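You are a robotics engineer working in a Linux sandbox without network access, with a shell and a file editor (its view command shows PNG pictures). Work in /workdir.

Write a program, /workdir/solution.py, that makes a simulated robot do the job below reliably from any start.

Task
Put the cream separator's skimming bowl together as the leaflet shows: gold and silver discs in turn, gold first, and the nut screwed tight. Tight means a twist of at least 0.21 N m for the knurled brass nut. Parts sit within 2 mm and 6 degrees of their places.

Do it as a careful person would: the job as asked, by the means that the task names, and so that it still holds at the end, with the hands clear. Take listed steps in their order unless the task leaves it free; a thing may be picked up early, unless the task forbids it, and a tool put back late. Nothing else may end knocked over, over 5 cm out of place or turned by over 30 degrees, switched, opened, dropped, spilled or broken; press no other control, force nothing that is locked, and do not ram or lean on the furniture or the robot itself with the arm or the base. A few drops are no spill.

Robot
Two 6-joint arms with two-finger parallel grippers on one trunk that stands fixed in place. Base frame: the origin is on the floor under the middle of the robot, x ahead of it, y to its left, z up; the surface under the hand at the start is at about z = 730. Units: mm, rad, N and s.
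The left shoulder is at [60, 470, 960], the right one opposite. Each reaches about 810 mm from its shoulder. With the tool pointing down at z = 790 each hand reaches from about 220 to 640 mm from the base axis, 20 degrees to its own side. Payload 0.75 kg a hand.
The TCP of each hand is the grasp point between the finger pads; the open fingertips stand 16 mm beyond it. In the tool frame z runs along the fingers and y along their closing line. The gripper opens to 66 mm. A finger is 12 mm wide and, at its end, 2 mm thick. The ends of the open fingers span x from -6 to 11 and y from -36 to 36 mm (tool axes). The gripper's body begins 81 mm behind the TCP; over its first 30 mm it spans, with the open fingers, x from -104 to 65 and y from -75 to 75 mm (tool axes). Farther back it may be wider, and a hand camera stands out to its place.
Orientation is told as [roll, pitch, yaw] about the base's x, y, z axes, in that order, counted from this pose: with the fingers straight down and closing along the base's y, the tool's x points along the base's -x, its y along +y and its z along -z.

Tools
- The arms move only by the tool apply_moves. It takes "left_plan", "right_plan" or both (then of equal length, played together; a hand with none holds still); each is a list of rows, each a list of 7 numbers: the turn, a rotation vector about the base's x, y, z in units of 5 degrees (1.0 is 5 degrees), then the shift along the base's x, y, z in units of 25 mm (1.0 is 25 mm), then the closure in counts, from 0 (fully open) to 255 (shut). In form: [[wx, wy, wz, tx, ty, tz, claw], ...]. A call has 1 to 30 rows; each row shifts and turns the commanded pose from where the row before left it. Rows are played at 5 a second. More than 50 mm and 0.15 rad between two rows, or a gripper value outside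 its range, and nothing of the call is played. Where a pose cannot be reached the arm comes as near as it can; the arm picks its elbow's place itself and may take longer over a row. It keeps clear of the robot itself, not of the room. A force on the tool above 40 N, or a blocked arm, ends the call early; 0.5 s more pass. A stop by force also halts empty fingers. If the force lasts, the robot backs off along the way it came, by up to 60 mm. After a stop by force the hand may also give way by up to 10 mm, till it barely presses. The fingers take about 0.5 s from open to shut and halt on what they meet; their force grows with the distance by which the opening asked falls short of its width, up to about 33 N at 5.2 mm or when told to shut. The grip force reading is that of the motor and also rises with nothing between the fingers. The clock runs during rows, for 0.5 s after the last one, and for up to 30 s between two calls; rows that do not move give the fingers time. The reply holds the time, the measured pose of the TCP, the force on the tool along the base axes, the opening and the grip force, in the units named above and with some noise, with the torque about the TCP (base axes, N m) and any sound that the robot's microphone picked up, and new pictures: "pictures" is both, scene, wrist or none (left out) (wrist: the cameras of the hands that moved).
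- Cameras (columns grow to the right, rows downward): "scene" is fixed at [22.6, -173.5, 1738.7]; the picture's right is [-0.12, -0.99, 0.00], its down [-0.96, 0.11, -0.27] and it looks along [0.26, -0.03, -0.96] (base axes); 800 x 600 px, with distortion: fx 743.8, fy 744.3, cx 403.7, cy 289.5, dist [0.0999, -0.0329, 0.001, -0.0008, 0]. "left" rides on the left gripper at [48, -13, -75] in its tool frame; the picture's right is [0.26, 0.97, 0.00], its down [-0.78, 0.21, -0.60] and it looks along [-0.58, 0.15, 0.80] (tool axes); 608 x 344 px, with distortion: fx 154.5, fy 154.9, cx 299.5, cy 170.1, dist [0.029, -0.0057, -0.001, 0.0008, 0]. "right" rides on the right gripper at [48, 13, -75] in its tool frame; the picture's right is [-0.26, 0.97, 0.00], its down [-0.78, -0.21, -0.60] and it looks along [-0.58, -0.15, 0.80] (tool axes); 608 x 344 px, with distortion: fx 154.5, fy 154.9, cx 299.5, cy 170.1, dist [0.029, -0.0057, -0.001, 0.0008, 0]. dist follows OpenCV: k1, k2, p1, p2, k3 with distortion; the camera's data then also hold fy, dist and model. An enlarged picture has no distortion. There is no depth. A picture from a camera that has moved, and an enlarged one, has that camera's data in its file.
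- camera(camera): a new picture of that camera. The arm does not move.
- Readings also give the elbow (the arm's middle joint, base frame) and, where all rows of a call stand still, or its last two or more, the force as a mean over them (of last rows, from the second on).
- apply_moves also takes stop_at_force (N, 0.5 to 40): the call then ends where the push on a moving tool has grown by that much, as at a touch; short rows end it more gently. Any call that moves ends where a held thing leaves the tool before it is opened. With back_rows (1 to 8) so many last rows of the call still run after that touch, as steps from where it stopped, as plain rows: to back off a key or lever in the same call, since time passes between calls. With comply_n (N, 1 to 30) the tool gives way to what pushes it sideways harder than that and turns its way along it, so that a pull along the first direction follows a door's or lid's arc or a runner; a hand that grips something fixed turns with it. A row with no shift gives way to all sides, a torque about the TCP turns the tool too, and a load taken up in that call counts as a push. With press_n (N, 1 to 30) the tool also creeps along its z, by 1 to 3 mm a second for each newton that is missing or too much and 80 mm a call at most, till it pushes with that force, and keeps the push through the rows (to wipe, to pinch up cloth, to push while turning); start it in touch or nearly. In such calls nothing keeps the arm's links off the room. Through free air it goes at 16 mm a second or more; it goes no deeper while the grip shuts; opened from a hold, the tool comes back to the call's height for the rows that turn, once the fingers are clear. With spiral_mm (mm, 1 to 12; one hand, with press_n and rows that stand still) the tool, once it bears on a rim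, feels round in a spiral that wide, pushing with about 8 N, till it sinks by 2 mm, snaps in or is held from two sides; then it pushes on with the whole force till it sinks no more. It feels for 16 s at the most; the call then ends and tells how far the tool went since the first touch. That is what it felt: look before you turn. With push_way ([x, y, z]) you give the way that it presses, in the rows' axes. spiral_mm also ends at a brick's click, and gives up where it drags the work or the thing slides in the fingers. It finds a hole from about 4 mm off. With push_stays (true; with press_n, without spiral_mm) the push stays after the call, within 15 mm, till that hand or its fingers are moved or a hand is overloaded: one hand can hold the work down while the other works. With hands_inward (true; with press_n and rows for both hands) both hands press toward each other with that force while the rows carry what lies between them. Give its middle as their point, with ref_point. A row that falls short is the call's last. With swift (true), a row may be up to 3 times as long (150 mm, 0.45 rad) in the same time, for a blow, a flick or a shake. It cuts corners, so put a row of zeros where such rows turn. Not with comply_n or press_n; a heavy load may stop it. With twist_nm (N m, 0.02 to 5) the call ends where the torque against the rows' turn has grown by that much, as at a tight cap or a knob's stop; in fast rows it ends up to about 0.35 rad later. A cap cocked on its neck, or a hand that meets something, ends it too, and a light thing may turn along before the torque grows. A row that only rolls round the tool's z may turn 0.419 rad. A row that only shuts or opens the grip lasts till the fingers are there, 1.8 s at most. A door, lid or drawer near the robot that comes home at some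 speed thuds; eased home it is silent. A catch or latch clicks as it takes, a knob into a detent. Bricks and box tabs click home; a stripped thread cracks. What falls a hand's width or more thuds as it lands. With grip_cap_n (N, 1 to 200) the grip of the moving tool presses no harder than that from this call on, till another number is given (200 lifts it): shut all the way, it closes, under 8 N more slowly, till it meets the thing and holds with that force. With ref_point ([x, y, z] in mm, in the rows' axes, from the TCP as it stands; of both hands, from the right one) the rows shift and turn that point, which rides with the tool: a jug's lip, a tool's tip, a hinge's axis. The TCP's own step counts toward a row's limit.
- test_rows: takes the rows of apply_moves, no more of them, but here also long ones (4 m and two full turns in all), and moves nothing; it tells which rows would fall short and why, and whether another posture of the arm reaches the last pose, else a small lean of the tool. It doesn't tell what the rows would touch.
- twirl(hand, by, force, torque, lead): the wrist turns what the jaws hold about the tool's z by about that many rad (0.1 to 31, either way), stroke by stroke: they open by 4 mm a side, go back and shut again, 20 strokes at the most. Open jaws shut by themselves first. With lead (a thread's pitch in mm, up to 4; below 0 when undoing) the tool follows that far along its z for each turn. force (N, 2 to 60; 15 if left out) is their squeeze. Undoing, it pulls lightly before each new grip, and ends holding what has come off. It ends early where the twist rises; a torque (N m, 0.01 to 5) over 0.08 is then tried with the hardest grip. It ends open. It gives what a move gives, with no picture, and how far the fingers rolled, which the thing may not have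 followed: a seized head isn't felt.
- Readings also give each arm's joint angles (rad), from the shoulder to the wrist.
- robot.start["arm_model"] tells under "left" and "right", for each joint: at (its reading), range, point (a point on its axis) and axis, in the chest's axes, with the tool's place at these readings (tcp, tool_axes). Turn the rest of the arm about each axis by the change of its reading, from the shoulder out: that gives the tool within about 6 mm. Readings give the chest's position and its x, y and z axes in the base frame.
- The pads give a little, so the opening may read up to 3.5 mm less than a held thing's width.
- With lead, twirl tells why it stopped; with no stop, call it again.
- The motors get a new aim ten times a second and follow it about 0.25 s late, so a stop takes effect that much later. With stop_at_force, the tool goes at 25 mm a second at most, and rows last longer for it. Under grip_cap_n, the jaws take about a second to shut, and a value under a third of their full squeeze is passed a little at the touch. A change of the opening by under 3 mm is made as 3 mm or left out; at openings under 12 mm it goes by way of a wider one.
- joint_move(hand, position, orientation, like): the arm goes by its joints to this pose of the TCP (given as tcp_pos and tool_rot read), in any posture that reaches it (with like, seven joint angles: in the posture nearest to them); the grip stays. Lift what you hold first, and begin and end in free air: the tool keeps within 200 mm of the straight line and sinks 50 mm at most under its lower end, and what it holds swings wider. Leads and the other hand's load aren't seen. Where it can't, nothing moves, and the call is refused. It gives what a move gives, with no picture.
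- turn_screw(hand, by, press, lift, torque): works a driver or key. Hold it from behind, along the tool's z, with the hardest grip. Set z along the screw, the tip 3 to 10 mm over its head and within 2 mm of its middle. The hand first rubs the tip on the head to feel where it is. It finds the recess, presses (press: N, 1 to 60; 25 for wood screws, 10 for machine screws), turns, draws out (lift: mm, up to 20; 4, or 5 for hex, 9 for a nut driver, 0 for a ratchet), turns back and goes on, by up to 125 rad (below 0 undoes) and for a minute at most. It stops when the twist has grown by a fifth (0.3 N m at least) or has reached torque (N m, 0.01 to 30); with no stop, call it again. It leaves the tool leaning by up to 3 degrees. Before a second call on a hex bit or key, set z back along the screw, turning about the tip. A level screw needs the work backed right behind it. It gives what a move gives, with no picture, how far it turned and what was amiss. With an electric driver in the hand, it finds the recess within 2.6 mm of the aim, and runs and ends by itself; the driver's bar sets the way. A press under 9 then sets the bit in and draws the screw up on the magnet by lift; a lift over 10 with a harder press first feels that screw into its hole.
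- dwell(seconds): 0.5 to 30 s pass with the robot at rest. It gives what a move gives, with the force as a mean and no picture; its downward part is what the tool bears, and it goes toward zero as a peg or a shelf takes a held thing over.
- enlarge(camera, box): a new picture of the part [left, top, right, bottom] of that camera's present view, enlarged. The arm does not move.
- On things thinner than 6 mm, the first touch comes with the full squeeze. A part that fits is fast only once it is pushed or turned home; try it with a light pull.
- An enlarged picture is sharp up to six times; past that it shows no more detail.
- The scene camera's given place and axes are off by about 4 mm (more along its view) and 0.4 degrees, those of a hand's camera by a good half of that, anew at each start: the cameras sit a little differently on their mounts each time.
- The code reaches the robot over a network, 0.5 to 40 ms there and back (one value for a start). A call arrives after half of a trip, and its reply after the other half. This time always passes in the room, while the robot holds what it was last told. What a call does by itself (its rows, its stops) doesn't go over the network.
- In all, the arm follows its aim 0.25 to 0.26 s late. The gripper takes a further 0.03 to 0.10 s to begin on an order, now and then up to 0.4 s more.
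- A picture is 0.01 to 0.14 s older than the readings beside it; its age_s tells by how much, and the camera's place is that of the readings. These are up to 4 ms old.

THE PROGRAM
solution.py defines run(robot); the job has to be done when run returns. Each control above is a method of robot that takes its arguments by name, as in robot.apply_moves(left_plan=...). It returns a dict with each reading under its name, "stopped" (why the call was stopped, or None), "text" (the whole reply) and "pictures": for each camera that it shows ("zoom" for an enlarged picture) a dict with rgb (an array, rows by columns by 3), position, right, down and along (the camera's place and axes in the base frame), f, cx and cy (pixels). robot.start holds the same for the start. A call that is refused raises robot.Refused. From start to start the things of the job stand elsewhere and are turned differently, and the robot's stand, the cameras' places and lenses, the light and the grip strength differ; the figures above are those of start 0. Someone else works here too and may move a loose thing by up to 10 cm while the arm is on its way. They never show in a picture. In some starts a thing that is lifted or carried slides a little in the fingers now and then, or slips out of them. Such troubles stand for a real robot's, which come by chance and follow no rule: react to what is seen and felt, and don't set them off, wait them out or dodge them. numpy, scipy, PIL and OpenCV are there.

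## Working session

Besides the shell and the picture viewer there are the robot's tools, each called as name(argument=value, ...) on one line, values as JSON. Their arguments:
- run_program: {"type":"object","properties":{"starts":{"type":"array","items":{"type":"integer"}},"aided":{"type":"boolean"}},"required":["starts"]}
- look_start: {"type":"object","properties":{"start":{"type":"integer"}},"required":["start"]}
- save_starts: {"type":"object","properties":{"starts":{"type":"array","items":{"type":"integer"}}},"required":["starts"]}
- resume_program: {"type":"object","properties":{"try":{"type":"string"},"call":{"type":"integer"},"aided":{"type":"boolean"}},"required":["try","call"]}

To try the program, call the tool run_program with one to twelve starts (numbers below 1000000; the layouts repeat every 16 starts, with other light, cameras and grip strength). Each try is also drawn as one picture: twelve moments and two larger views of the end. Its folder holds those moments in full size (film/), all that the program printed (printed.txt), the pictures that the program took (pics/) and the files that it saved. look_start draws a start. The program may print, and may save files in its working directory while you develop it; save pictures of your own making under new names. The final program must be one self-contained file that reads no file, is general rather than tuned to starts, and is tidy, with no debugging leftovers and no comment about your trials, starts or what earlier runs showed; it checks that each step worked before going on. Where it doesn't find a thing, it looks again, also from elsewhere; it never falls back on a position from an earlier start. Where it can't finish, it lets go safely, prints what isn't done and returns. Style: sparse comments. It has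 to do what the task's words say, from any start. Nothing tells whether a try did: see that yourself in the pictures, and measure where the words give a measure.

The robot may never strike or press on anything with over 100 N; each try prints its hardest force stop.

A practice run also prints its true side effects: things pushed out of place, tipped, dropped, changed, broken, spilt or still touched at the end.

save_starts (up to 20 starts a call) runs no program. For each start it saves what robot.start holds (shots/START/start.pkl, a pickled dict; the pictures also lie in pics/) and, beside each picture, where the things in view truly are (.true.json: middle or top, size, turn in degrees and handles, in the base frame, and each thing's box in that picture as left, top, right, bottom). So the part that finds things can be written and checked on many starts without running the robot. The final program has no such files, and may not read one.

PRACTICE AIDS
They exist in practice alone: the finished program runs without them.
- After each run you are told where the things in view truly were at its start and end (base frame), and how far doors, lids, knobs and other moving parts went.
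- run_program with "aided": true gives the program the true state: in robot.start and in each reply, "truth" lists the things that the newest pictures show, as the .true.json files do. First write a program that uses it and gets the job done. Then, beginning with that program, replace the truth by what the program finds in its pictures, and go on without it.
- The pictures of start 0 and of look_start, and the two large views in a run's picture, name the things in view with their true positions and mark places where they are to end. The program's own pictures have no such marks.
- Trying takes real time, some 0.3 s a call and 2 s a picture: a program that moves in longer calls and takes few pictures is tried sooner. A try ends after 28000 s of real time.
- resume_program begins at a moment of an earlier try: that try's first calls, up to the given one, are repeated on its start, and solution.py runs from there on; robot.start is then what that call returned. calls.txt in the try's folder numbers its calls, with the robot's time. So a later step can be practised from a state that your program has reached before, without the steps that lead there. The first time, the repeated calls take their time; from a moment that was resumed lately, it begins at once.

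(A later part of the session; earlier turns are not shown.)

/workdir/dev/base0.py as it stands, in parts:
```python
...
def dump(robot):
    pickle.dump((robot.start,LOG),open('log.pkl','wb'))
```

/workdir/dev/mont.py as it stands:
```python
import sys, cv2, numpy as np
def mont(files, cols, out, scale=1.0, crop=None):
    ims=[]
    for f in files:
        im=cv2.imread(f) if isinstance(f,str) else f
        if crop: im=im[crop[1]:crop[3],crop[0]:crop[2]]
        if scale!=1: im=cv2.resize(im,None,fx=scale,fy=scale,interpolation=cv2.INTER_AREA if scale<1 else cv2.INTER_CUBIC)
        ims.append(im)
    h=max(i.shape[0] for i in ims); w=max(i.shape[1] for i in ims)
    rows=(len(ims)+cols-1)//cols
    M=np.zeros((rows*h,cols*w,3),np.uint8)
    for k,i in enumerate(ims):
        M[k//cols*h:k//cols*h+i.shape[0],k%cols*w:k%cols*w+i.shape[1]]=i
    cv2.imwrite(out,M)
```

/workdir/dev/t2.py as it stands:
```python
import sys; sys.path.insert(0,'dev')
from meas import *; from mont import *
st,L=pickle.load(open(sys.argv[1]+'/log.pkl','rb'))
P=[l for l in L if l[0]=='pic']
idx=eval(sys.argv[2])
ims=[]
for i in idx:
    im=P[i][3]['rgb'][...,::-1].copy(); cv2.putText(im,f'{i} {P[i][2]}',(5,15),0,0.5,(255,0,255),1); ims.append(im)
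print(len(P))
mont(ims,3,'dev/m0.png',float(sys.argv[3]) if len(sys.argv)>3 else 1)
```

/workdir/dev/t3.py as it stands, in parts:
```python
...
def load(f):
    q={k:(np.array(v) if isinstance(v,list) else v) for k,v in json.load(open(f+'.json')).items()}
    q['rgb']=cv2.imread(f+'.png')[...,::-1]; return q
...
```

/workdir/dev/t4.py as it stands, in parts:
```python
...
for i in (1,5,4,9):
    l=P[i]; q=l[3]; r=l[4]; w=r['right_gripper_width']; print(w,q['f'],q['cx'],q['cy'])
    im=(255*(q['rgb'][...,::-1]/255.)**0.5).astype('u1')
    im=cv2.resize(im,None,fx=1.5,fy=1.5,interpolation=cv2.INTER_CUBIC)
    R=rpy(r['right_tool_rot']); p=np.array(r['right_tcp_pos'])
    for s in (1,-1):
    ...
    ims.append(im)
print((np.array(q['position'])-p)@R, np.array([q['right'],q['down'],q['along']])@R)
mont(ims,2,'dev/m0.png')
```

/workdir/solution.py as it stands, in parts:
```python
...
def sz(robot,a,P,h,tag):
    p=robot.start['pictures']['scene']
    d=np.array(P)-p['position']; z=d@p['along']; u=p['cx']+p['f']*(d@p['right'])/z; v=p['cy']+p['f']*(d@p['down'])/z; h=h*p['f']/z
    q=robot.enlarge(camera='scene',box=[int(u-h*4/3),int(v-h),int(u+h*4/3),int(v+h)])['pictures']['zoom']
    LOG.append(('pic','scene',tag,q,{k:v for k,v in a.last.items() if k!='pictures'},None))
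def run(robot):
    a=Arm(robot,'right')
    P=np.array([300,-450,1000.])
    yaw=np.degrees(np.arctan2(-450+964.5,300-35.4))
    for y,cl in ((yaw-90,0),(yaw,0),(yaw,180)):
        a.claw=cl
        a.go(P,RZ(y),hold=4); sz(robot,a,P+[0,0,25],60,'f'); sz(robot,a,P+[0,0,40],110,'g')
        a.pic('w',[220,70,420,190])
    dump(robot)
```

View /workdir/dev/m0.png

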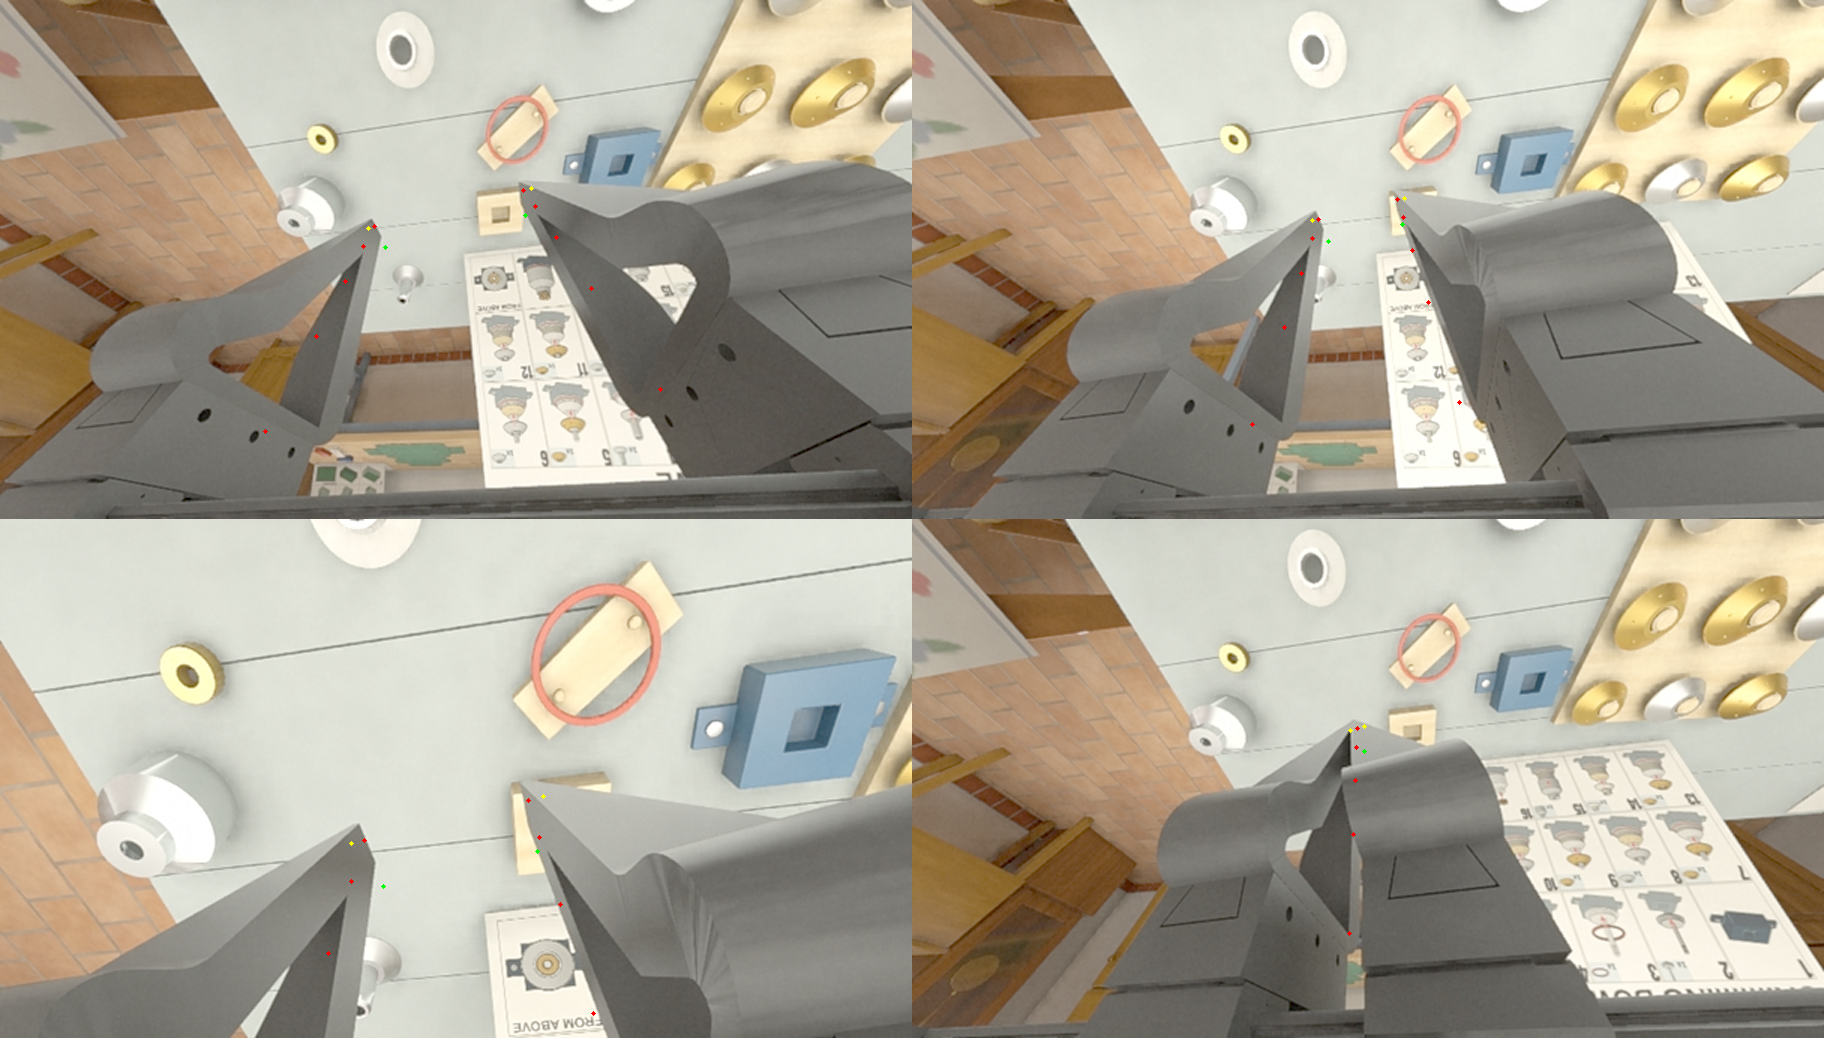

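```bash
cd /workdir; sed -i 's/P=np.array(\[300,-450,1000.\])/P=np.array([300,-450,910.])/; s/box=\[int(u-h\*4\/3),int(v-h),int(u+h\*4\/3),int(v+h)\]/box=[int(u-h*4\/3),max(0,int(v-h)),int(u+h*4\/3),int(v+h)]/' solution.py; rm dev/m0.png
```

```text
(no output)
```

run_program(starts=[7], aided=true)

```text
start 7: the program ran to its end; ended at 10 s after 12 calls; force stops 0; side effects: none; picture: runs/007_start7/film.png
truly, at the start (base frame, mm): bowl foot with spindle middle [453.0, -421.0, 779.0], turned 76.0 degrees; red sealing ring middle [288.0, -257.0, 744.0], turned -82.0 degrees; feed tube middle [254.0, -97.0, 757.0], turned 171.0 degrees; gold cone disc middle [347.0, 84.0, 760.0], turned -86.0 degrees; silver cone disc middle [266.0, -8.0, 760.0], turned -86.0 degrees; gold cone disc middle [255.0, 166.0, 760.0], turned -86.0 degrees; silver cone disc middle [434.0, 90.0, 760.0], turned -86.0 degrees; gold cone disc middle [353.0, -3.0, 760.0], turned -86.0 degrees; silver cone disc middle [342.0, 171.0, 760.0], turned -86.0 degrees; gold cone disc middle [440.0, 3.0, 760.0], turned -86.0 degrees; silver cone disc middle [261.0, 79.0, 760.0], turned -86.0 degrees; gold cone disc middle [429.0, 177.0, 760.0], turned -86.0 degrees; white top cone middle [283.0, -387.0, 743.0], turned -124.0 degrees; bowl hood middle [303.0, -504.0, 763.0], turned -161.0 degrees; knurled brass nut middle [584.0, -417.0, 737.0], turned 54.0 degrees; pegged draining board middle [347.0, 84.0, 750.0], turned -86.0 degrees
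truly, at the end (base frame, mm): bowl foot with spindle middle [453.0, -421.0, 779.0], turned 76.0 degrees; red sealing ring middle [288.0, -257.0, 744.0], turned -82.0 degrees; feed tube middle [254.0, -97.0, 757.0], turned 171.0 degrees; gold cone disc middle [347.0, 84.0, 760.0], turned -86.0 degrees; silver cone disc middle [266.0, -8.0, 760.0], turned -86.0 degrees; gold cone disc middle [255.0, 166.0, 760.0], turned -86.0 degrees; silver cone disc middle [434.0, 90.0, 760.0], turned -86.0 degrees; gold cone disc middle [353.0, -3.0, 760.0], turned -86.0 degrees; silver cone disc middle [342.0, 171.0, 760.0], turned -86.0 degrees; gold cone disc middle [440.0, 3.0, 760.0], turned -86.0 degrees; silver cone disc middle [261.0, 79.0, 760.0], turned -86.0 degrees; gold cone disc middle [429.0, 177.0, 760.0], turned -86.0 degrees; white top cone middle [283.0, -387.0, 743.0], turned -124.0 degrees; bowl hood middle [303.0, -504.0, 763.0], turned -161.0 degrees; knurled brass nut middle [584.0, -417.0, 737.0], turned 54.0 degrees; pegged draining board middle [347.0, 84.0, 750.0], turned -86.0 degrees
```

```bash
cd /workdir; python3 dev/t2.py runs/007_start7 "[0,1,2,3,4,6]" 0.75
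```

```text
9
```

View /workdir/dev/m0.png

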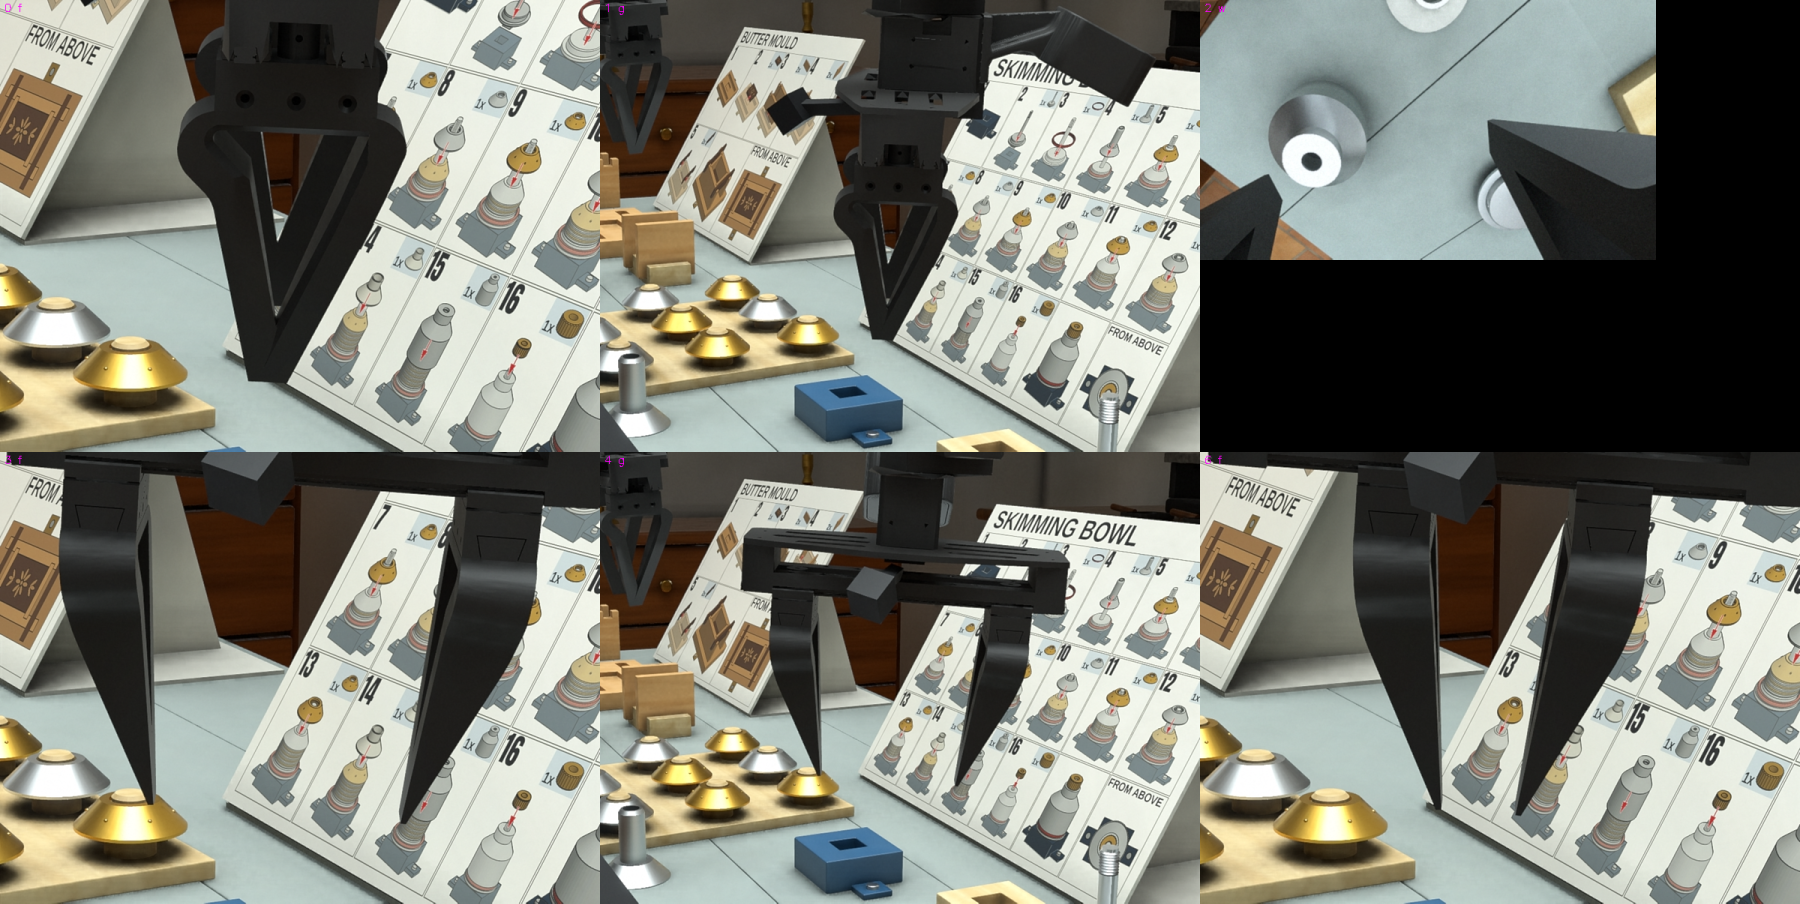

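```bash
cd /workdir; mkdir -p src; cat > src/a_geom.py <<'E'
"""Assembles the skimming bowl: foot, ring, feed tube, nine discs, top cone, hood and nut.

The hand cameras fit edge models of the parts. The same fits calibrate the arms as they work.
The right arm builds; the left one passes on the discs that the right one cannot reach.
"""
import itertools

import cv2
import numpy as np
from scipy.optimize import least_squares
from scipy.spatial import ConvexHull
from scipy.spatial.transform import Rotation

TABLE = 730.0
DEG = np.pi / 180
X, Y, Z = np.eye(3)
DOWN = np.diag([-1.0, 1.0, -1.0])


class Trouble(Exception):
    """A step that did not work."""


# ---------------------------------------------------------------- poses

def rot(vector):
    return cv2.Rodrigues(np.asarray(vector, float))[0]


def rotvec(matrix):
    return Rotation.from_matrix(matrix).as_rotvec()


def norm(v):
    return np.linalg.norm(v, axis=-1)


def unit(v):
    return v / np.maximum(norm(v), 1e-9)[..., None]


def pose(place=(0, 0, 0), turn=np.eye(3)):
    T = np.eye(4)
    T[:3, :3], T[:3, 3] = turn, place
    return T


def inv(T):
    return pose(-T[:3, 3] @ T[:3, :3], T[:3, :3].T)


def apply(T, points):
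    return np.asarray(points, float) @ T[:3, :3].T + T[:3, 3]


def step(x):
    return pose(x[:3], rot(x[3:]))


def unstep(T):
    return np.r_[T[:3, 3], rotvec(T[:3, :3])]


def shifted(T, by):
    return pose(T[:3, 3] + by, T[:3, :3])


def standing(x, y, z, yaw=0.0):
    return pose((x, y, z), rot(yaw * Z))


def swing(a, b):
    """The smallest rotation vector that turns direction a into b."""
    axis = np.cross(a, b)
    return unit(axis) * np.arctan2(norm(axis), a @ b)


def lean(T):
    return np.arccos(np.clip(T[2, 2], -1, 1))


def heading(v):
    return np.arctan2(v[1], v[0])


def wrap(angle, period=2 * np.pi):
    return (angle + period / 2) % period - period / 2


E
cat > src/b_shapes.py <<'E'
# ---------------------------------------------------------------- shapes

class Shape:
    """The edges that a thing shows and the solids that hide others, in the thing's own frame."""

    def __init__(self, profile=(), rims=(), bars=(), hulls=()):
        self.frusta = np.array([(*a, *b) for a, b in zip(profile, profile[1:]) if b[1] > a[1]], float).reshape(-1, 4)
        self.hulls = [np.unique(ConvexHull(h).equations.round(6), axis=0) for h in hulls]
        points, ways = [np.zeros((0, 3))], [np.zeros((0, 3))]
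        for r, z, *middle in rims:
            a = np.linspace(0, 2 * np.pi, int(22 + 1.6 * r), endpoint=False)
            points.append(np.c_[r * np.cos(a), r * np.sin(a), 0 * a + z] + [*(middle or (0, 0)), 0])
            ways.append(np.c_[-np.sin(a), np.cos(a), 0 * a])
        for a, b in bars:
            p, w = self.bar(np.array(a, float), np.array(b, float))
            points.append(p)
            ways.append(w)
        self.points, self.ways = np.vstack(points), np.vstack(ways)

    @staticmethod
    def bar(a, b):
        n = int(max(2, norm(b - a) / 3))
        return a + (np.arange(n)[:, None] + 0.5) / n * (b - a), np.tile(unit(b - a), (n, 1))

    def edges(self, eye):
        points, ways = [self.points], [self.ways]
        for r0, z0, r1, z1 in self.frusta:
            c = (r0 + (r1 - r0) * (eye[2] - z0) / (z1 - z0)) / max(norm(eye[:2]), 1e-6)
            if abs(c) < 0.97 and z1 - z0 > 5:
                for a in heading(eye) + np.arccos(c) * np.array([1, -1]):
                    out = np.array([np.cos(a), np.sin(a), 0])
                    p, w = self.bar(r0 * out + z0 * Z, r1 * out + z1 * Z)
                    points.append(p)
                    ways.append(w)
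        return np.vstack(points), np.vstack(ways)

    def hides(self, points, eye, grow):
        d = eye - points
        d[np.abs(d[:, 2]) < 1e-6, 2] = 1e-6
        hidden = np.zeros(len(points), bool)
        for r0, z0, r1, z1 in self.frusta:
            ta, tb = (z0 - min(grow, 0.05) - points[:, 2]) / d[:, 2], (z1 + min(grow, 0.05) - points[:, 2]) / d[:, 2]
            lo, hi = np.maximum(np.minimum(ta, tb), 0), np.minimum(np.maximum(ta, tb), 1)
            slope = (r1 - r0) / (z1 - z0)
            r, dr = r0 + grow + slope * (points[:, 2] - z0), slope * d[:, 2]
            a = (d[:, :2] ** 2).sum(1) - dr ** 2
            b = (points[:, :2] * d[:, :2]).sum(1) - r * dr
            c = (points[:, :2] ** 2).sum(1) - r ** 2
            for t in (lo, hi, np.clip(-b / np.maximum(a, 1e-9), lo, hi)):
                hidden |= (lo < hi) & (a * t * t + 2 * b * t + c < 0)
        for planes in self.hulls:
            gap, rate = points @ planes[:, :3].T + planes[:, 3] - grow, d @ planes[:, :3].T
            t = -gap / np.where(np.abs(rate) < 1e-9, 1e-9, rate)
            enter, leave = np.where(rate < -1e-9, t, 0).max(1), np.where(rate >= -1e-9, t, 1).min(1)
            hidden |= np.maximum(enter, 0) < np.minimum(leave, 1)
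        return hidden


def box(x, y, z0, z1):
    return list(itertools.product((-x, x), (-y, y), (z0, z1)))


def frame(x, y, z):
    corners = [(-x, -y, z), (x, -y, z), (x, y, z), (-x, y, z)]
    return list(zip(corners, corners[1:] + corners[:1]))


HOLDER_TOP = 25.5
HOLDER = Shape(rims=[(4.3, 6.5, 0, 45), (4.3, 6.5, 0, -45)],
               bars=frame(32, 32, HOLDER_TOP) + frame(32, 32, 0) + frame(11.8, 11.8, HOLDER_TOP) + frame(12, 55, 4),
               hulls=[box(32, 32, 0, HOLDER_TOP), box(12, 55, 0, 4)])
FOOT = Shape([(35, 12), (35, 15), (28.5, 15), (28.5, 21.5), (27.5, 23), (6, 23), (6, 97.5), (5, 99)],
             [(35, 12), (35, 15), (28.5, 15), (27.5, 23), (6, 23), (5, 99)])
RING = Shape(rims=[(34, 2), (30, 2)])
TUBE = Shape([(28, 0), (28, 1), (15, 14), (10, 14), (10, 52), (8, 55)],
             [(28, 0.5), (15, 14), (10, 14), (10, 52), (8, 55), (6.5, 55)])
DISC = Shape([(28, 0), (28, 1.5), (15, 14.5)], [(28, 0.7), (15, 14.5), (10.5, 14.5)])
CONE = Shape([(28, 0), (28, 1.2), (13, 14.5), (13, 26)], [(28, 0.6), (13, 14.5), (13, 26), (10.5, 26)])
HOOD = Shape([(33.5, 0), (33.5, 38.5), (18, 54.3), (18, 67)], [(33.5, 38.5), (18, 54.3), (18, 67), (6.5, 67)])
NUT = Shape([(15, 0), (15, 13.3), (14.4, 14)], [(15, 0.3), (14.4, 14), (6.3, 14)])
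FINGER = Shape(hulls=[[(x, y, z) for z, xs, ys in ((16, (-2, 9), (0, 2)), (-42, (-27, 33), (0, 22)), (-81, (-22, 27), (0, 24)))
                       for x in xs for y in ys]])


E
cat > src/c_view.py <<'E'
# ---------------------------------------------------------------- pictures

class View:
    """A picture without distortion. Poses that it is asked about are in the camera's frame."""

    def __init__(self, picture, blinds=()):
        self.rgb = np.asarray(picture['rgb'], np.float32)
        self.f, self.centre = picture['f'], np.array([picture['cx'], picture['cy']])
        self.size = np.array(self.rgb.shape[1::-1])
        self.smooth = cv2.GaussianBlur(self.rgb, (0, 0), 0.8)
        self.blinds = list(blinds)
        self.fields = {}
        slope = norm(self.smooth[:, 1:] - self.smooth[:, :-1])
        self.grain = float(np.clip(np.percentile(slope, 45), 0.5, 3))

    def project(self, points):
        return self.centre + self.f * points[..., :2] / np.maximum(points[..., 2:], 1)

    def ray(self, pixels):
        xy = (np.asarray(pixels, float) - self.centre) / self.f
        return np.concatenate([xy, np.ones_like(xy[..., :1])], -1)

    def within(self, pixels, margin=3):
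        return ((pixels > margin) & (pixels < self.size - 1 - margin)).all(-1)

    def free(self, points):
        """Which points (camera frame) are in the picture and not behind the fingers or their load."""
        seen = self.within(self.project(points)) & (points[:, 2] > 10)
        for shape, T in self.blinds:
            back = inv(T)
            seen &= ~shape.hides(apply(back, points), back[:3, 3], 1.0)
        return seen

    @staticmethod
    def sample(image, pixels):
        pixels = pixels.astype(np.float32)
        return cv2.remap(image, pixels[..., 0], pixels[..., 1], cv2.INTER_LINEAR, borderMode=cv2.BORDER_REPLICATE)

    def colour(self, points):
        points = points[self.free(points)]
        return np.median(self.sample(self.smooth, self.project(points)[None])[0], 0) if len(points) else np.full(3, np.nan)

    def field(self, blur):
        """Edge directions as doubled angles, with strong edges saturated."""
        if blur not in self.fields:
            image = cv2.GaussianBlur(self.rgb, (0, 0), max(0.6, 0.4 * blur))
            gx, gy = cv2.Scharr(image, -1, 1, 0) / 32, cv2.Scharr(image, -1, 0, 1) / 32
            a, b, c = (gx * gx).sum(2), (gy * gy).sum(2), (gx * gy).sum(2)
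            J = np.dstack([a - b, 2 * c]) / (a + b + (3.5 * self.grain / max(1, 0.4 * blur)) ** 2)[..., None]
            self.fields[blur] = cv2.GaussianBlur(J, (0, 0), 0.6 * blur)
        return self.fields[blur]

    def outline(self, group, M):
        """Visible edge points and their directions, for a list of (shape, pose) whose frame is at M."""
        eye = inv(M)[:3, 3]
        edges = [(T, *shape.edges(apply(inv(T), eye))) for shape, T in group]
        points = np.vstack([apply(T, p) for T, p, _ in edges])
        ways = np.vstack([w @ T[:3, :3].T for T, _, w in edges])
        seen = self.free(apply(M, points))
        for shape, T in group:
            back = inv(T)
            seen &= ~shape.hides(apply(back, points), apply(back, eye), -0.25)
        return points[seen], ways[seen]

    def normals(self, M, points, ways):
        pixels = self.project(apply(M, points))
        along = unit(self.project(apply(M, points + 0.1 * ways)) - pixels)
        return pixels, np.stack([along[..., 1], -along[..., 0]], -1)

    def probe(self, pixels, normals, reach):
        """Offset to the likeliest edge along each normal, and that edge's strength from 0 to 1."""
        s = np.arange(-np.ceil(reach) - 1.5, np.ceil(reach) + 1.6, 0.5)
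        line = pixels[:, None] + s[None, :, None] * normals[:, None]
        side = normals[:, None, ::-1] * [1, -1]
        rows = [self.sample(self.smooth, line + k * side) for k in (-1.2, 0, 1.2)]
        mean = sum(rows) / 3
        g, s = norm(mean[:, 2:] - mean[:, :-2]), s[1:-1]
        skew = norm(rows[2] - rows[0])[:, 1:-1] / 2.4
        left, mid, right = g[:, :-2], g[:, 1:-1], g[:, 2:]
        peak = (mid >= left) & (mid > right) & (mid > 2 * skew[:, 1:-1])
        strength = peak * mid ** 2 / (mid ** 2 + (3 * self.grain) ** 2)
        k = np.argmax(strength * mid ** 0.25 * np.exp(-0.7 * (s[1:-1] / reach) ** 2), 1)
        i = np.arange(len(k))
        bend = np.minimum(left[i, k] - 2 * mid[i, k] + right[i, k], -1e-6)
        return s[1:-1][k] + 0.25 * np.clip((left[i, k] - right[i, k]) / bend, -2, 2), strength[i, k]

    def refine(self, group, M, prior, spread, reach):
        """Pulls pose M onto the edges; the prior pose holds with this spread (mm and rad, thing's axes)."""
        scale = self.f / max(M[2, 3], 30)
        fine = max(1.0, 0.3 * scale)
        weight = np.diag(1 / np.asarray(spread, float) ** 2)
        for reach in np.geomspace(max(reach, 2 * fine), 1.5 * fine, 6):
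            points, ways = self.outline(group, M)
            if len(points) < 12:
                return Fit(M, np.zeros((6, 6)), 0.0, 0)
            pixels, normals = self.normals(M, points, ways)
            offset, strength = self.probe(pixels, normals, reach)
            P = apply(M, points)
            pull = np.c_[normals, -(normals * P[:, :2]).sum(1) / P[:, 2]] * (self.f / P[:, 2:]) @ M[:3, :3]
            J = np.c_[pull, np.cross(points, pull)]
            x, off_prior = np.zeros(6), unstep(inv(M) @ prior)
            for _ in range(4):
                w = strength / (1 + ((offset - J @ x) / (0.45 * reach)) ** 2) ** 2 / (1.2 * reach) ** 2
                info = J.T @ (J * w[:, None])
                x = np.linalg.solve(info + weight, J.T @ (w * offset) + weight @ off_prior)
            M = M @ step(x)
        near = strength * np.exp(-0.5 * ((offset - J @ x) / (0.7 * fine)) ** 2)
        return Fit(M, info, float(near.mean()), len(points))

    def locate(self, group, M, spread, tries=3):
        """Searches round pose M for the best match of the edges, then refines it."""
        spread = np.asarray(spread, float)
        points, ways = self.outline(group, M)
        if len(points) < 12:
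            return Fit(M, np.zeros((6, 6)), 0.0, 0)
        every = max(1, len(points) // 110)
        points, ways = points[::every], ways[::every]
        middle = points.mean(0)
        depth = apply(M, middle)[2]
        scale = self.f / depth
        span = 2.2 * spread[:3].max() * scale
        blur = int(np.clip(round(span / 11), 1, 6))
        grid = np.arange(-np.ceil(span / blur), np.ceil(span / blur) + 1) * blur
        shifts = np.stack(np.meshgrid(grid, grid), -1).reshape(-1, 2)
        shifts = shifts[norm(shifts) <= span + blur]
        field, found = self.field(blur), []
        size = norm(points - middle).max()
        count = int(np.clip(6 * size * scale * (spread[3:].max() + spread[:3].max() / depth) / blur, 1, 40))
        for k, draw in enumerate(np.random.default_rng(0).normal(size=(count, 4))):
            turned = M @ pose(middle) @ step(np.r_[0, 0, 0, draw[:3] * spread[3:] * (k > 0)]) @ pose(-middle)
            guess = shifted(turned, unit(apply(M, middle)) * draw[3] * spread[2] * (k > 0))
            pixels, n = self.normals(guess, points, ways)
            J = self.sample(field, shifts[:, None] + pixels[None])
            score = (J[..., 0] @ (n[:, 0] ** 2 - n[:, 1] ** 2) + J[..., 1] @ (2 * n[:, 0] * n[:, 1])) / len(points)
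            score *= 1 - 0.15 * (norm(shifts) / span) ** 2
            best = np.argmax(score)
            found.append((score[best], shifted(guess, np.r_[shifts[best] / scale, 0])))
        found.sort(key=lambda item: -item[0])
        fits = [self.refine(group, guess, M, spread, 1.6 * blur + 1) for _, guess in found[:tries]]
        return max(fits, key=lambda fit: fit.match)


class Fit:
    def __init__(self, M, info, match, count):
        self.M, self.info, self.match, self.count = M, info, match, count


E
cat > dev/lib.py <<'E'
import glob, pickle, sys, time
sys.path.insert(0,'/workdir/dev')
for _f in sorted(glob.glob('/workdir/src/[a-y]_*.py')): exec(compile(open(_f).read(),_f,'exec'))
from mont import mont
np.set_printoptions(precision=2,suppress=True,linewidth=170)
def campose(q): 
    R=np.array([q['right'],q['down'],q['along']]).T; u,_,v=np.linalg.svd(R); return pose(q['position'],u@v)
def toolpose(r,h): return pose(r[h+'_tcp_pos'],Rotation.from_euler('xyz',r[h+'_tool_rot']).as_matrix()@DOWN)
def oldview(l):
    q,r,h=l[3],l[4],l[1]
    C=campose(q); T=toolpose(r,h); E=inv(C)@T; w=r[h+'_gripper_width']
    v=View(q,[(FINGER,E@pose((0,s*w/2,0),np.diag([1,s,1.]))) for s in (1,-1)])
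    v.cam,v.tool,v.q,v.width=C,T,np.array(r[h+'_joint angles']),w
    return v
def draw(v,group,M,im=None,col=(255,0,255),text=None):
    if im is None: im=np.ascontiguousarray(v.rgb[...,::-1].astype('u1'))
    p,_=v.outline(group,M)
    for u in v.project(apply(M,p)): cv2.circle(im,tuple(np.int32(u*16)),13,col,-1,cv2.LINE_AA,4)
    if text: cv2.putText(im,text,(4,14),0,0.5,(0,255,255),1,cv2.LINE_AA)
    return im
def pics(run):
    st,L=pickle.load(open(f'/workdir/runs/{run}/log.pkl','rb'))
    return st,L,[l for l in L if l[0]=='pic']
E
cat > dev/t5.py <<'E'
from lib import *
def blue(v):
    im=v.smooth; m=((im[...,2]-im[...,0]>22)&(im[...,2]>1.3*im[...,0])).astype('u1')
    n,l,st,c=cv2.connectedComponentsWithStats(m); k=1+np.argmax(st[1:,4]*(c[1:,1]<220))
    px=np.argwhere(l==k)[:,::-1]; d=v.ray(px)@v.cam[:3,:3].T
    P=v.cam[:3,3]+d*((750-v.cam[2,3])/d[:,2:]); return P.mean(0)
out={}
for run in ('005_start0','005_start4','005_start9'):
    st,L,P=pics(run); ims=[]; res=[]; t0=time.time(); yaw=None
    for i in range(1,45,2):
        w,c=oldview(P[i]),oldview(P[i+1]); g=[(HOLDER,np.eye(4))]
        H=blue(w)
        f=max([w.locate(g,inv(w.cam)@standing(H[0],H[1],730,y*DEG),[12,12,12,.07,.07,.1]) for y in (range(-30,31,10))],key=lambda f:f.match)
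        f2=c.locate(g,f.M,[2,2,4,.04,.04,.02])
        T=c.cam@f2.M
        res.append((c,f2,w,f))
        if run[-1]=='4': print(i,round(f.match,2),round(f2.match,2),f2.count,T[:3,3],rotvec(T[:3,:3])/DEG,c.q)
        ims.append(draw(c,g,f2.M))
    print(time.time()-t0); out[run]=[(c.cam,c.tool,c.q,f.M,f.info,f.match,f.count) for c,f,_,_ in res]
    if run[-1]=='4': mont(ims[:4]+ims[15:20],3,'dev/m0.png',0.9)
pickle.dump(out,open('dev/hold.pkl','wb'))
E
python3 dev/t5.py
```

```text
10.243799924850464
1 0.7 0.82 208 [ 419.46 -164.33  720.42] [-1.14 -1.42  4.57] [ 0.72  0.59  0.    1.31 -0.01  1.25  0.72]
3 0.69 0.77 202 [ 416.13 -163.15  721.25] [-1.19 -1.43  4.99] [ 0.72  0.67  0.    1.36 -0.01  1.1   0.72]
5 0.74 0.75 149 [ 414.23 -159.14  720.23] [-1.77  0.69  4.77] [0.71 0.67 0.   1.37 0.01 1.09 0.01]
7 0.72 0.77 135 [ 411.1  -157.18  721.65] [-2.11 -2.3   4.97] [ 0.71  0.68  0.    1.36  0.02  1.11 -0.69]
9 0.75 0.77 149 [ 413.99 -159.19  720.57] [-1.98 -0.48  4.72] [0.71 0.68 0.   1.37 0.01 1.1  0.  ]
11 0.71 0.8 197 [ 415.4  -163.05  721.08] [-1.2  -1.32  4.98] [ 0.71  0.68  0.    1.37 -0.01  1.09  0.71]
13 0.73 0.69 192 [ 413.82 -166.57  721.63] [-1.37 -1.94  4.84] [ 0.72  0.68  0.    1.36 -0.02  1.11  1.42]
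15 0.7 0.79 200 [ 415.71 -163.28  721.4 ] [-1.16 -1.47  5.  ] [ 0.72  0.68  0.    1.36 -0.01  1.1   0.72]
17 0.77 0.82 177 [ 412.1  -162.82  720.51] [-0.89 -1.34  5.18] [ 0.67  0.65  0.    1.47 -0.01  1.05  0.67]
19 0.72 0.8 198 [ 415.59 -163.17  721.15] [-1.15 -1.27  4.98] [ 0.72  0.68  0.    1.37 -0.01  1.09  0.72]
21 0.41 0.48 190 [ 416.64 -161.65  724.41] [-0.22  1.03  4.59] [ 0.76  0.74  0.    1.24 -0.01  1.15  0.76]
23 0.72 0.8 195 [ 414.77 -162.93  721.4 ] [-1.21 -1.24  5.06] [ 0.71  0.71  0.    1.35 -0.01  1.1   0.72]
25 0.71 0.73 212 [ 415.68 -159.67  722.65] [-1.03 -2.21  5.19] [ 0.76  0.64  0.    1.48 -0.01  1.04  0.76]
27 0.71 0.8 197 [ 415.56 -163.07  721.26] [-1.18 -1.48  4.98] [ 0.72  0.67  0.    1.37 -0.01  1.09  0.72]
29 0.74 0.77 182 [ 414.13 -162.56  721.51] [-1.23 -1.16  5.1 ] [ 0.72  0.72  0.    1.38 -0.01  1.03  0.72]
31 0.65 0.81 222 [ 417.04 -162.06  716.6 ] [-0.44 -1.44  3.97] [0.67 0.72 0.   1.13 0.2  1.57 0.64]
33 0.75 0.81 193 [ 418.64 -158.97  726.5 ] [-1.53 -2.4   5.57] [ 0.86  0.42  0.    1.68 -0.36  0.87  1.07]
35 0.71 0.75 215 [ 419.51 -162.72  719.73] [-2.85 -3.19  4.2 ] [0.64 0.4  0.   1.68 0.35 0.88 0.45]
37 0.37 0.25 193 [ 413.08 -156.75  735.33] [1.54 3.61 3.12] [ 0.85  0.71  0.    1.14 -0.24  1.56  0.88]
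39 0.7 0.72 246 [ 422.51 -158.98  720.01] [-0.29 -1.49  3.8 ] [0.76 0.48 0.   1.3  0.17 1.56 0.74]
41 0.66 0.76 128 [ 409.08 -164.35  716.65] [-2.38 -1.98  4.72] [0.47 0.36 0.   1.58 0.12 1.44 0.45]
43 0.75 0.77 203 [ 423.91 -156.95  722.96] [-0.88 -2.85  4.43] [0.85 0.64 0.   1.22 0.01 1.28 0.15]
9.933011293411255
10.242072105407715
```

View /workdir/dev/m0.png

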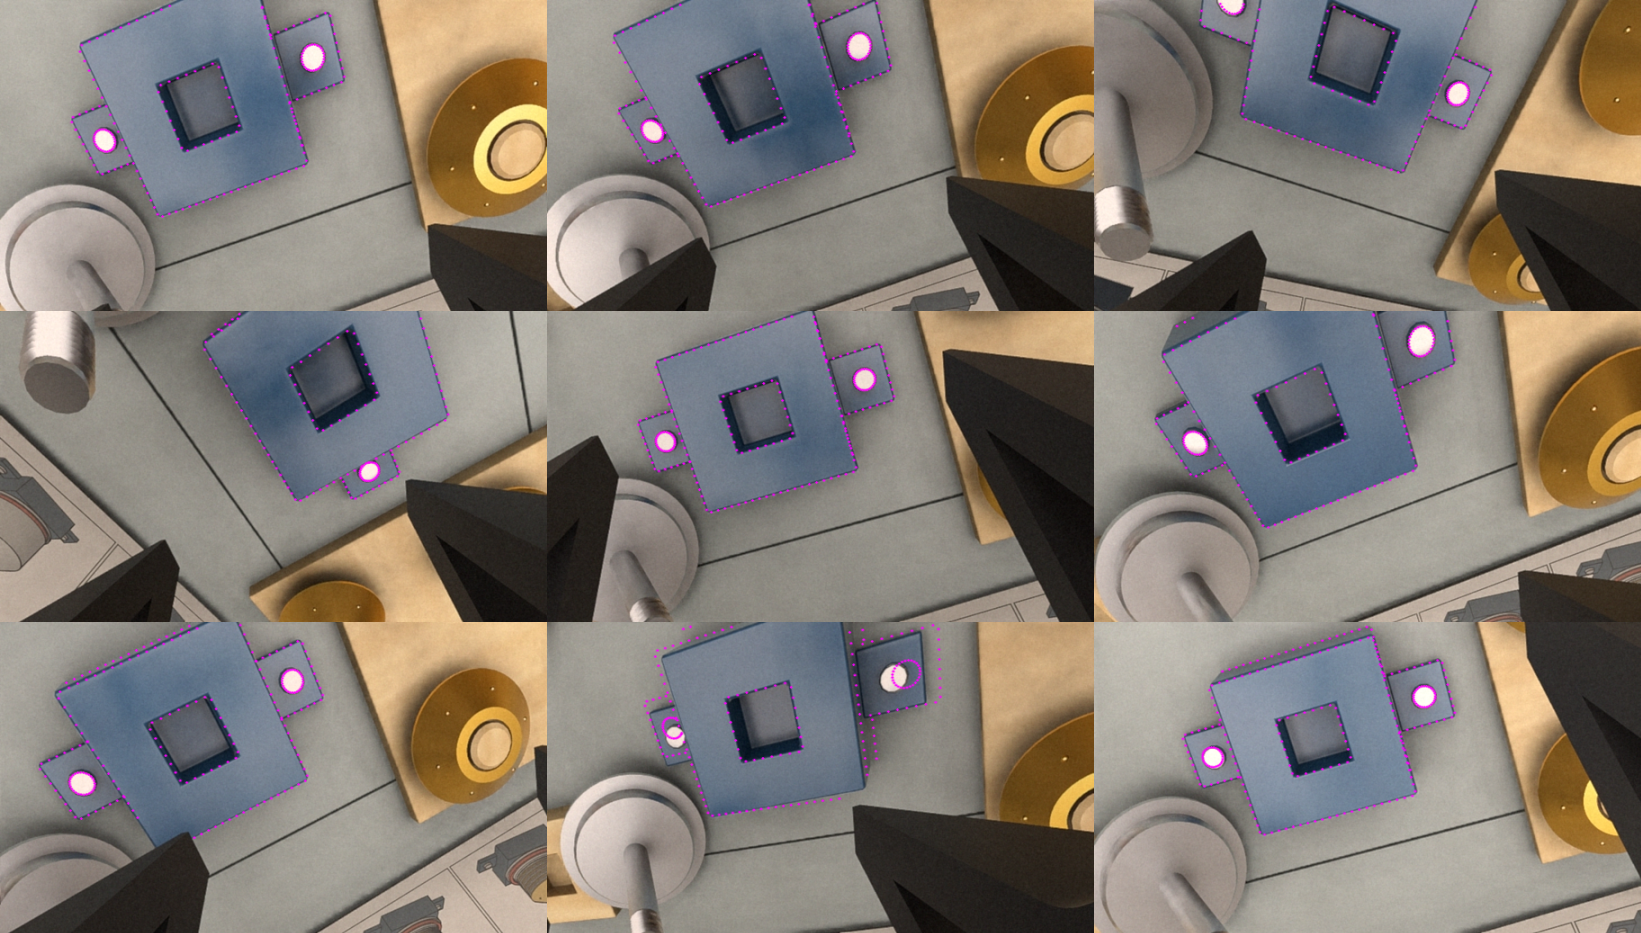

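```bash
cd /workdir; cat > dev/dims.py <<'E'
from lib import *
def bundle(build,x0,obs,fixed=(),rounds=5,sig=1.0):
    """obs: list of [view,M]; returns the shape parameters"""
    x=np.array(x0,float); n=len(x)
    for rd in range(rounds):
        S=build(x); Sd=[build(x+1e-4*np.eye(n)[k]) for k in range(n)]
        A=np.diag([1e6 if k in fixed else 1/sig**2 for k in range(n)]); b=A@(np.array(x0)-x); ms=[]
        for o in obs:
            v,M=o
            f=v.refine([(S,np.eye(4))],M,M,[3,3,3,.03,.03,.03],5); M=o[1]=f.M; ms.append(f.match)
            eye=inv(M)[:3,3]; p,w=S.edges(eye)
            ok=v.free(apply(M,p))&~S.hides(p,eye,-0.25)
            u,nn=v.normals(M,p[ok],w[ok]); off,s=v.probe(u,nn,4 if rd<3 else 2.5)
            J=[((v.project(apply(M@step(1e-4*np.eye(6)[k]),p[ok]))-u)*nn).sum(1)/1e-4 for k in range(6)]
            D=[]
            for s2 in Sd:
                p2=s2.edges(eye)[0]
                D.append(((v.project(apply(M,p2[ok]))-u)*nn).sum(1)/1e-4 if len(p2)==len(p) else 0*off)
            J,D=np.array(J).T,np.array(D).T; W=s/(1+(off/2)**2)/10
            JJ=np.linalg.inv(J.T@(J*W[:,None])+np.diag([.01]*3+[10]*3)); JD=J.T@(D*W[:,None])
            A+=D.T@(D*W[:,None])-JD.T@JJ@JD; b+=D.T@(W*off)-JD.T@JJ@(J.T@(W*off))
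        x=x+np.linalg.solve(A,b)
    print(x.round(2).tolist(),'sd',np.sqrt(np.diag(np.linalg.inv(A))).round(2).tolist(),'match',np.mean(ms).round(2),len(obs))
    return x
E
cat > dev/t6.py <<'E'
from dims import *
Hd=pickle.load(open('dev/hold.pkl','rb')); obs=[]
runs=('005_start0','005_start4','005_start9')
for run in runs:
    st,L,P=pics(run)
    for k,h in enumerate(Hd[run]):
        if h[5]>0.6: obs.append([oldview(P[2*k+2]),h[3]])
def hb(x):
    a,h,s,e,w,t,b,bh,br,a0=x
    return Shape(rims=[(br,bh,0,b),(br,bh,0,-b)],bars=frame(a,a,h)+frame(a0,a0,0)+frame(s,s,h)+frame(w,e,t),hulls=[box(min(a,a0),min(a,a0),0,h),box(w,e,0,t)])
bundle(hb,[31.9,25.5,11.8,55,11.9,4,45,6.5,4.3,32.01],obs,fixed=(9,),rounds=7)
def lathe(prof,rims):
    return lambda x:Shape(prof(x),rims(x))
B={'bowl foot with spindle':(FOOT,lambda x:Shape([(35,12),(35,x[0]),(x[1],x[0]),(x[1],x[3]-1.5),(x[2],x[3]),(x[4],x[3]),(x[4],97.5),(x[5],x[6])],[(35,12),(35,x[0]),(x[1],x[0]),(x[2],x[3]),(x[4],x[3]),(x[5],x[6])]),[15,28.5,27.5,23,6,5,99],(0,)),
'feed tube':(TUBE,lambda x:Shape([(28,0),(28,1),(x[0],x[1]),(x[2],x[1]),(x[2],x[3]),(x[4],x[5])],[(28,.5),(x[0],x[1]),(x[2],x[1]),(x[2],x[3]),(x[4],x[5]),(x[6],x[5])]),[15,14,10,52,8,55,6.5],()),
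'disc':(DISC,lambda x:Shape([(28,0),(28,1.5),(x[0],x[1])],[(28,.7),(x[0],x[1]),(x[2],x[1])]),[15,14.5,10.5],()),
'white top cone':(CONE,lambda x:Shape([(28,0),(28,1.2),(x[0],x[1]),(x[0],x[2])],[(28,.6),(x[0],x[1]),(x[0],x[2]),(x[3],x[2])]),[13,14.5,26,10.5],()),
'bowl hood':(HOOD,lambda x:Shape([(33.5,0),(33.5,x[0]),(x[1],x[2]),(x[1],67)],[(33.5,x[0]),(x[1],x[2]),(x[1],67),(x[3],67)]),[38.5,18,54.3,6.5],()),
'knurled brass nut':(NUT,lambda x:Shape([(15,0),(15,13.3),(x[0],14)],[(15,.3),(x[0],14),(x[1],14)]),[14.4,6.3],()),
'red sealing ring':(RING,lambda x:Shape(rims=[(34,2),(x[0],2)]),[30],())}
ims=[]; allobs={}
for n,(S,b,x0,fx) in B.items():
    obs=[]
    for run in runs:
        st,L,P=pics(run)
        for l in P:
            if l[2]!=n+'_close': continue
            v=oldview(l)
            c=[t for t in st['truth'] if n in t['name']]
            t=min(c,key=lambda t:norm(np.array(t['centre'][:2])-v.tool[:2,3]))
            if t['tilt']: continue
            T=standing(*t['centre'][:2],t['foot_top_z'][0])
            f=v.locate([(S,np.eye(4))],inv(v.cam)@T,[12,12,10,.04,.04,.001],tries=6)
            if len(obs)<2 : ims.append(draw(v,[(S,np.eye(4))],f.M,text=f'{f.match:.2f}'))
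            if f.match>0.45: obs.append([v,f.M]); allobs.setdefault(run,[]).append((l[1],n,T,v.cam,v.tool,v.q,f.M,f.info,f.match))
            else: print('bad',n,run,round(f.match,2))
    print(n); bundle(b,x0,obs,fx)
pickle.dump(allobs,open('dev/parts.pkl','wb'))
mont(ims[:12],4,'dev/m0.png',0.75)
E
python3 dev/t6.py
```

```text
[31.77, 25.08, 12.06, 54.11, 11.74, 4.83, 44.3, 7.11, 4.31, 32.01] sd [0.06, 0.32, 0.03, 0.1, 0.04, 0.31, 0.08, 0.31, 0.02, 0.0] match 0.8 62
bowl foot with spindle
[15.0, 28.48, 27.35, 22.89, 5.76, 4.91, 98.82] sd [0.0, 0.11, 0.09, 0.48, 0.07, 0.09, 0.94] match 0.91 4
feed tube
[14.97, 13.97, 9.86, 51.02, 7.97, 55.16, 6.24] sd [0.09, 0.49, 0.07, 0.65, 0.08, 0.68, 0.08] match 0.84 6
disc
[15.06, 14.03, 10.34] sd [0.05, 0.27, 0.05] match 0.92 24
white top cone
[12.97, 14.06, 26.19, 10.35] sd [0.08, 0.64, 0.73, 0.08] match 0.94 6
bowl hood
[37.93, 18.0, 54.08, 6.32] sd [0.54, 0.08, 0.58, 0.07] match 0.83 6
knurled brass nut
[14.83, 6.52] sd [0.19, 0.11] match 0.83 6
red sealing ring
[29.79] sd [0.07] match 0.77 6
```

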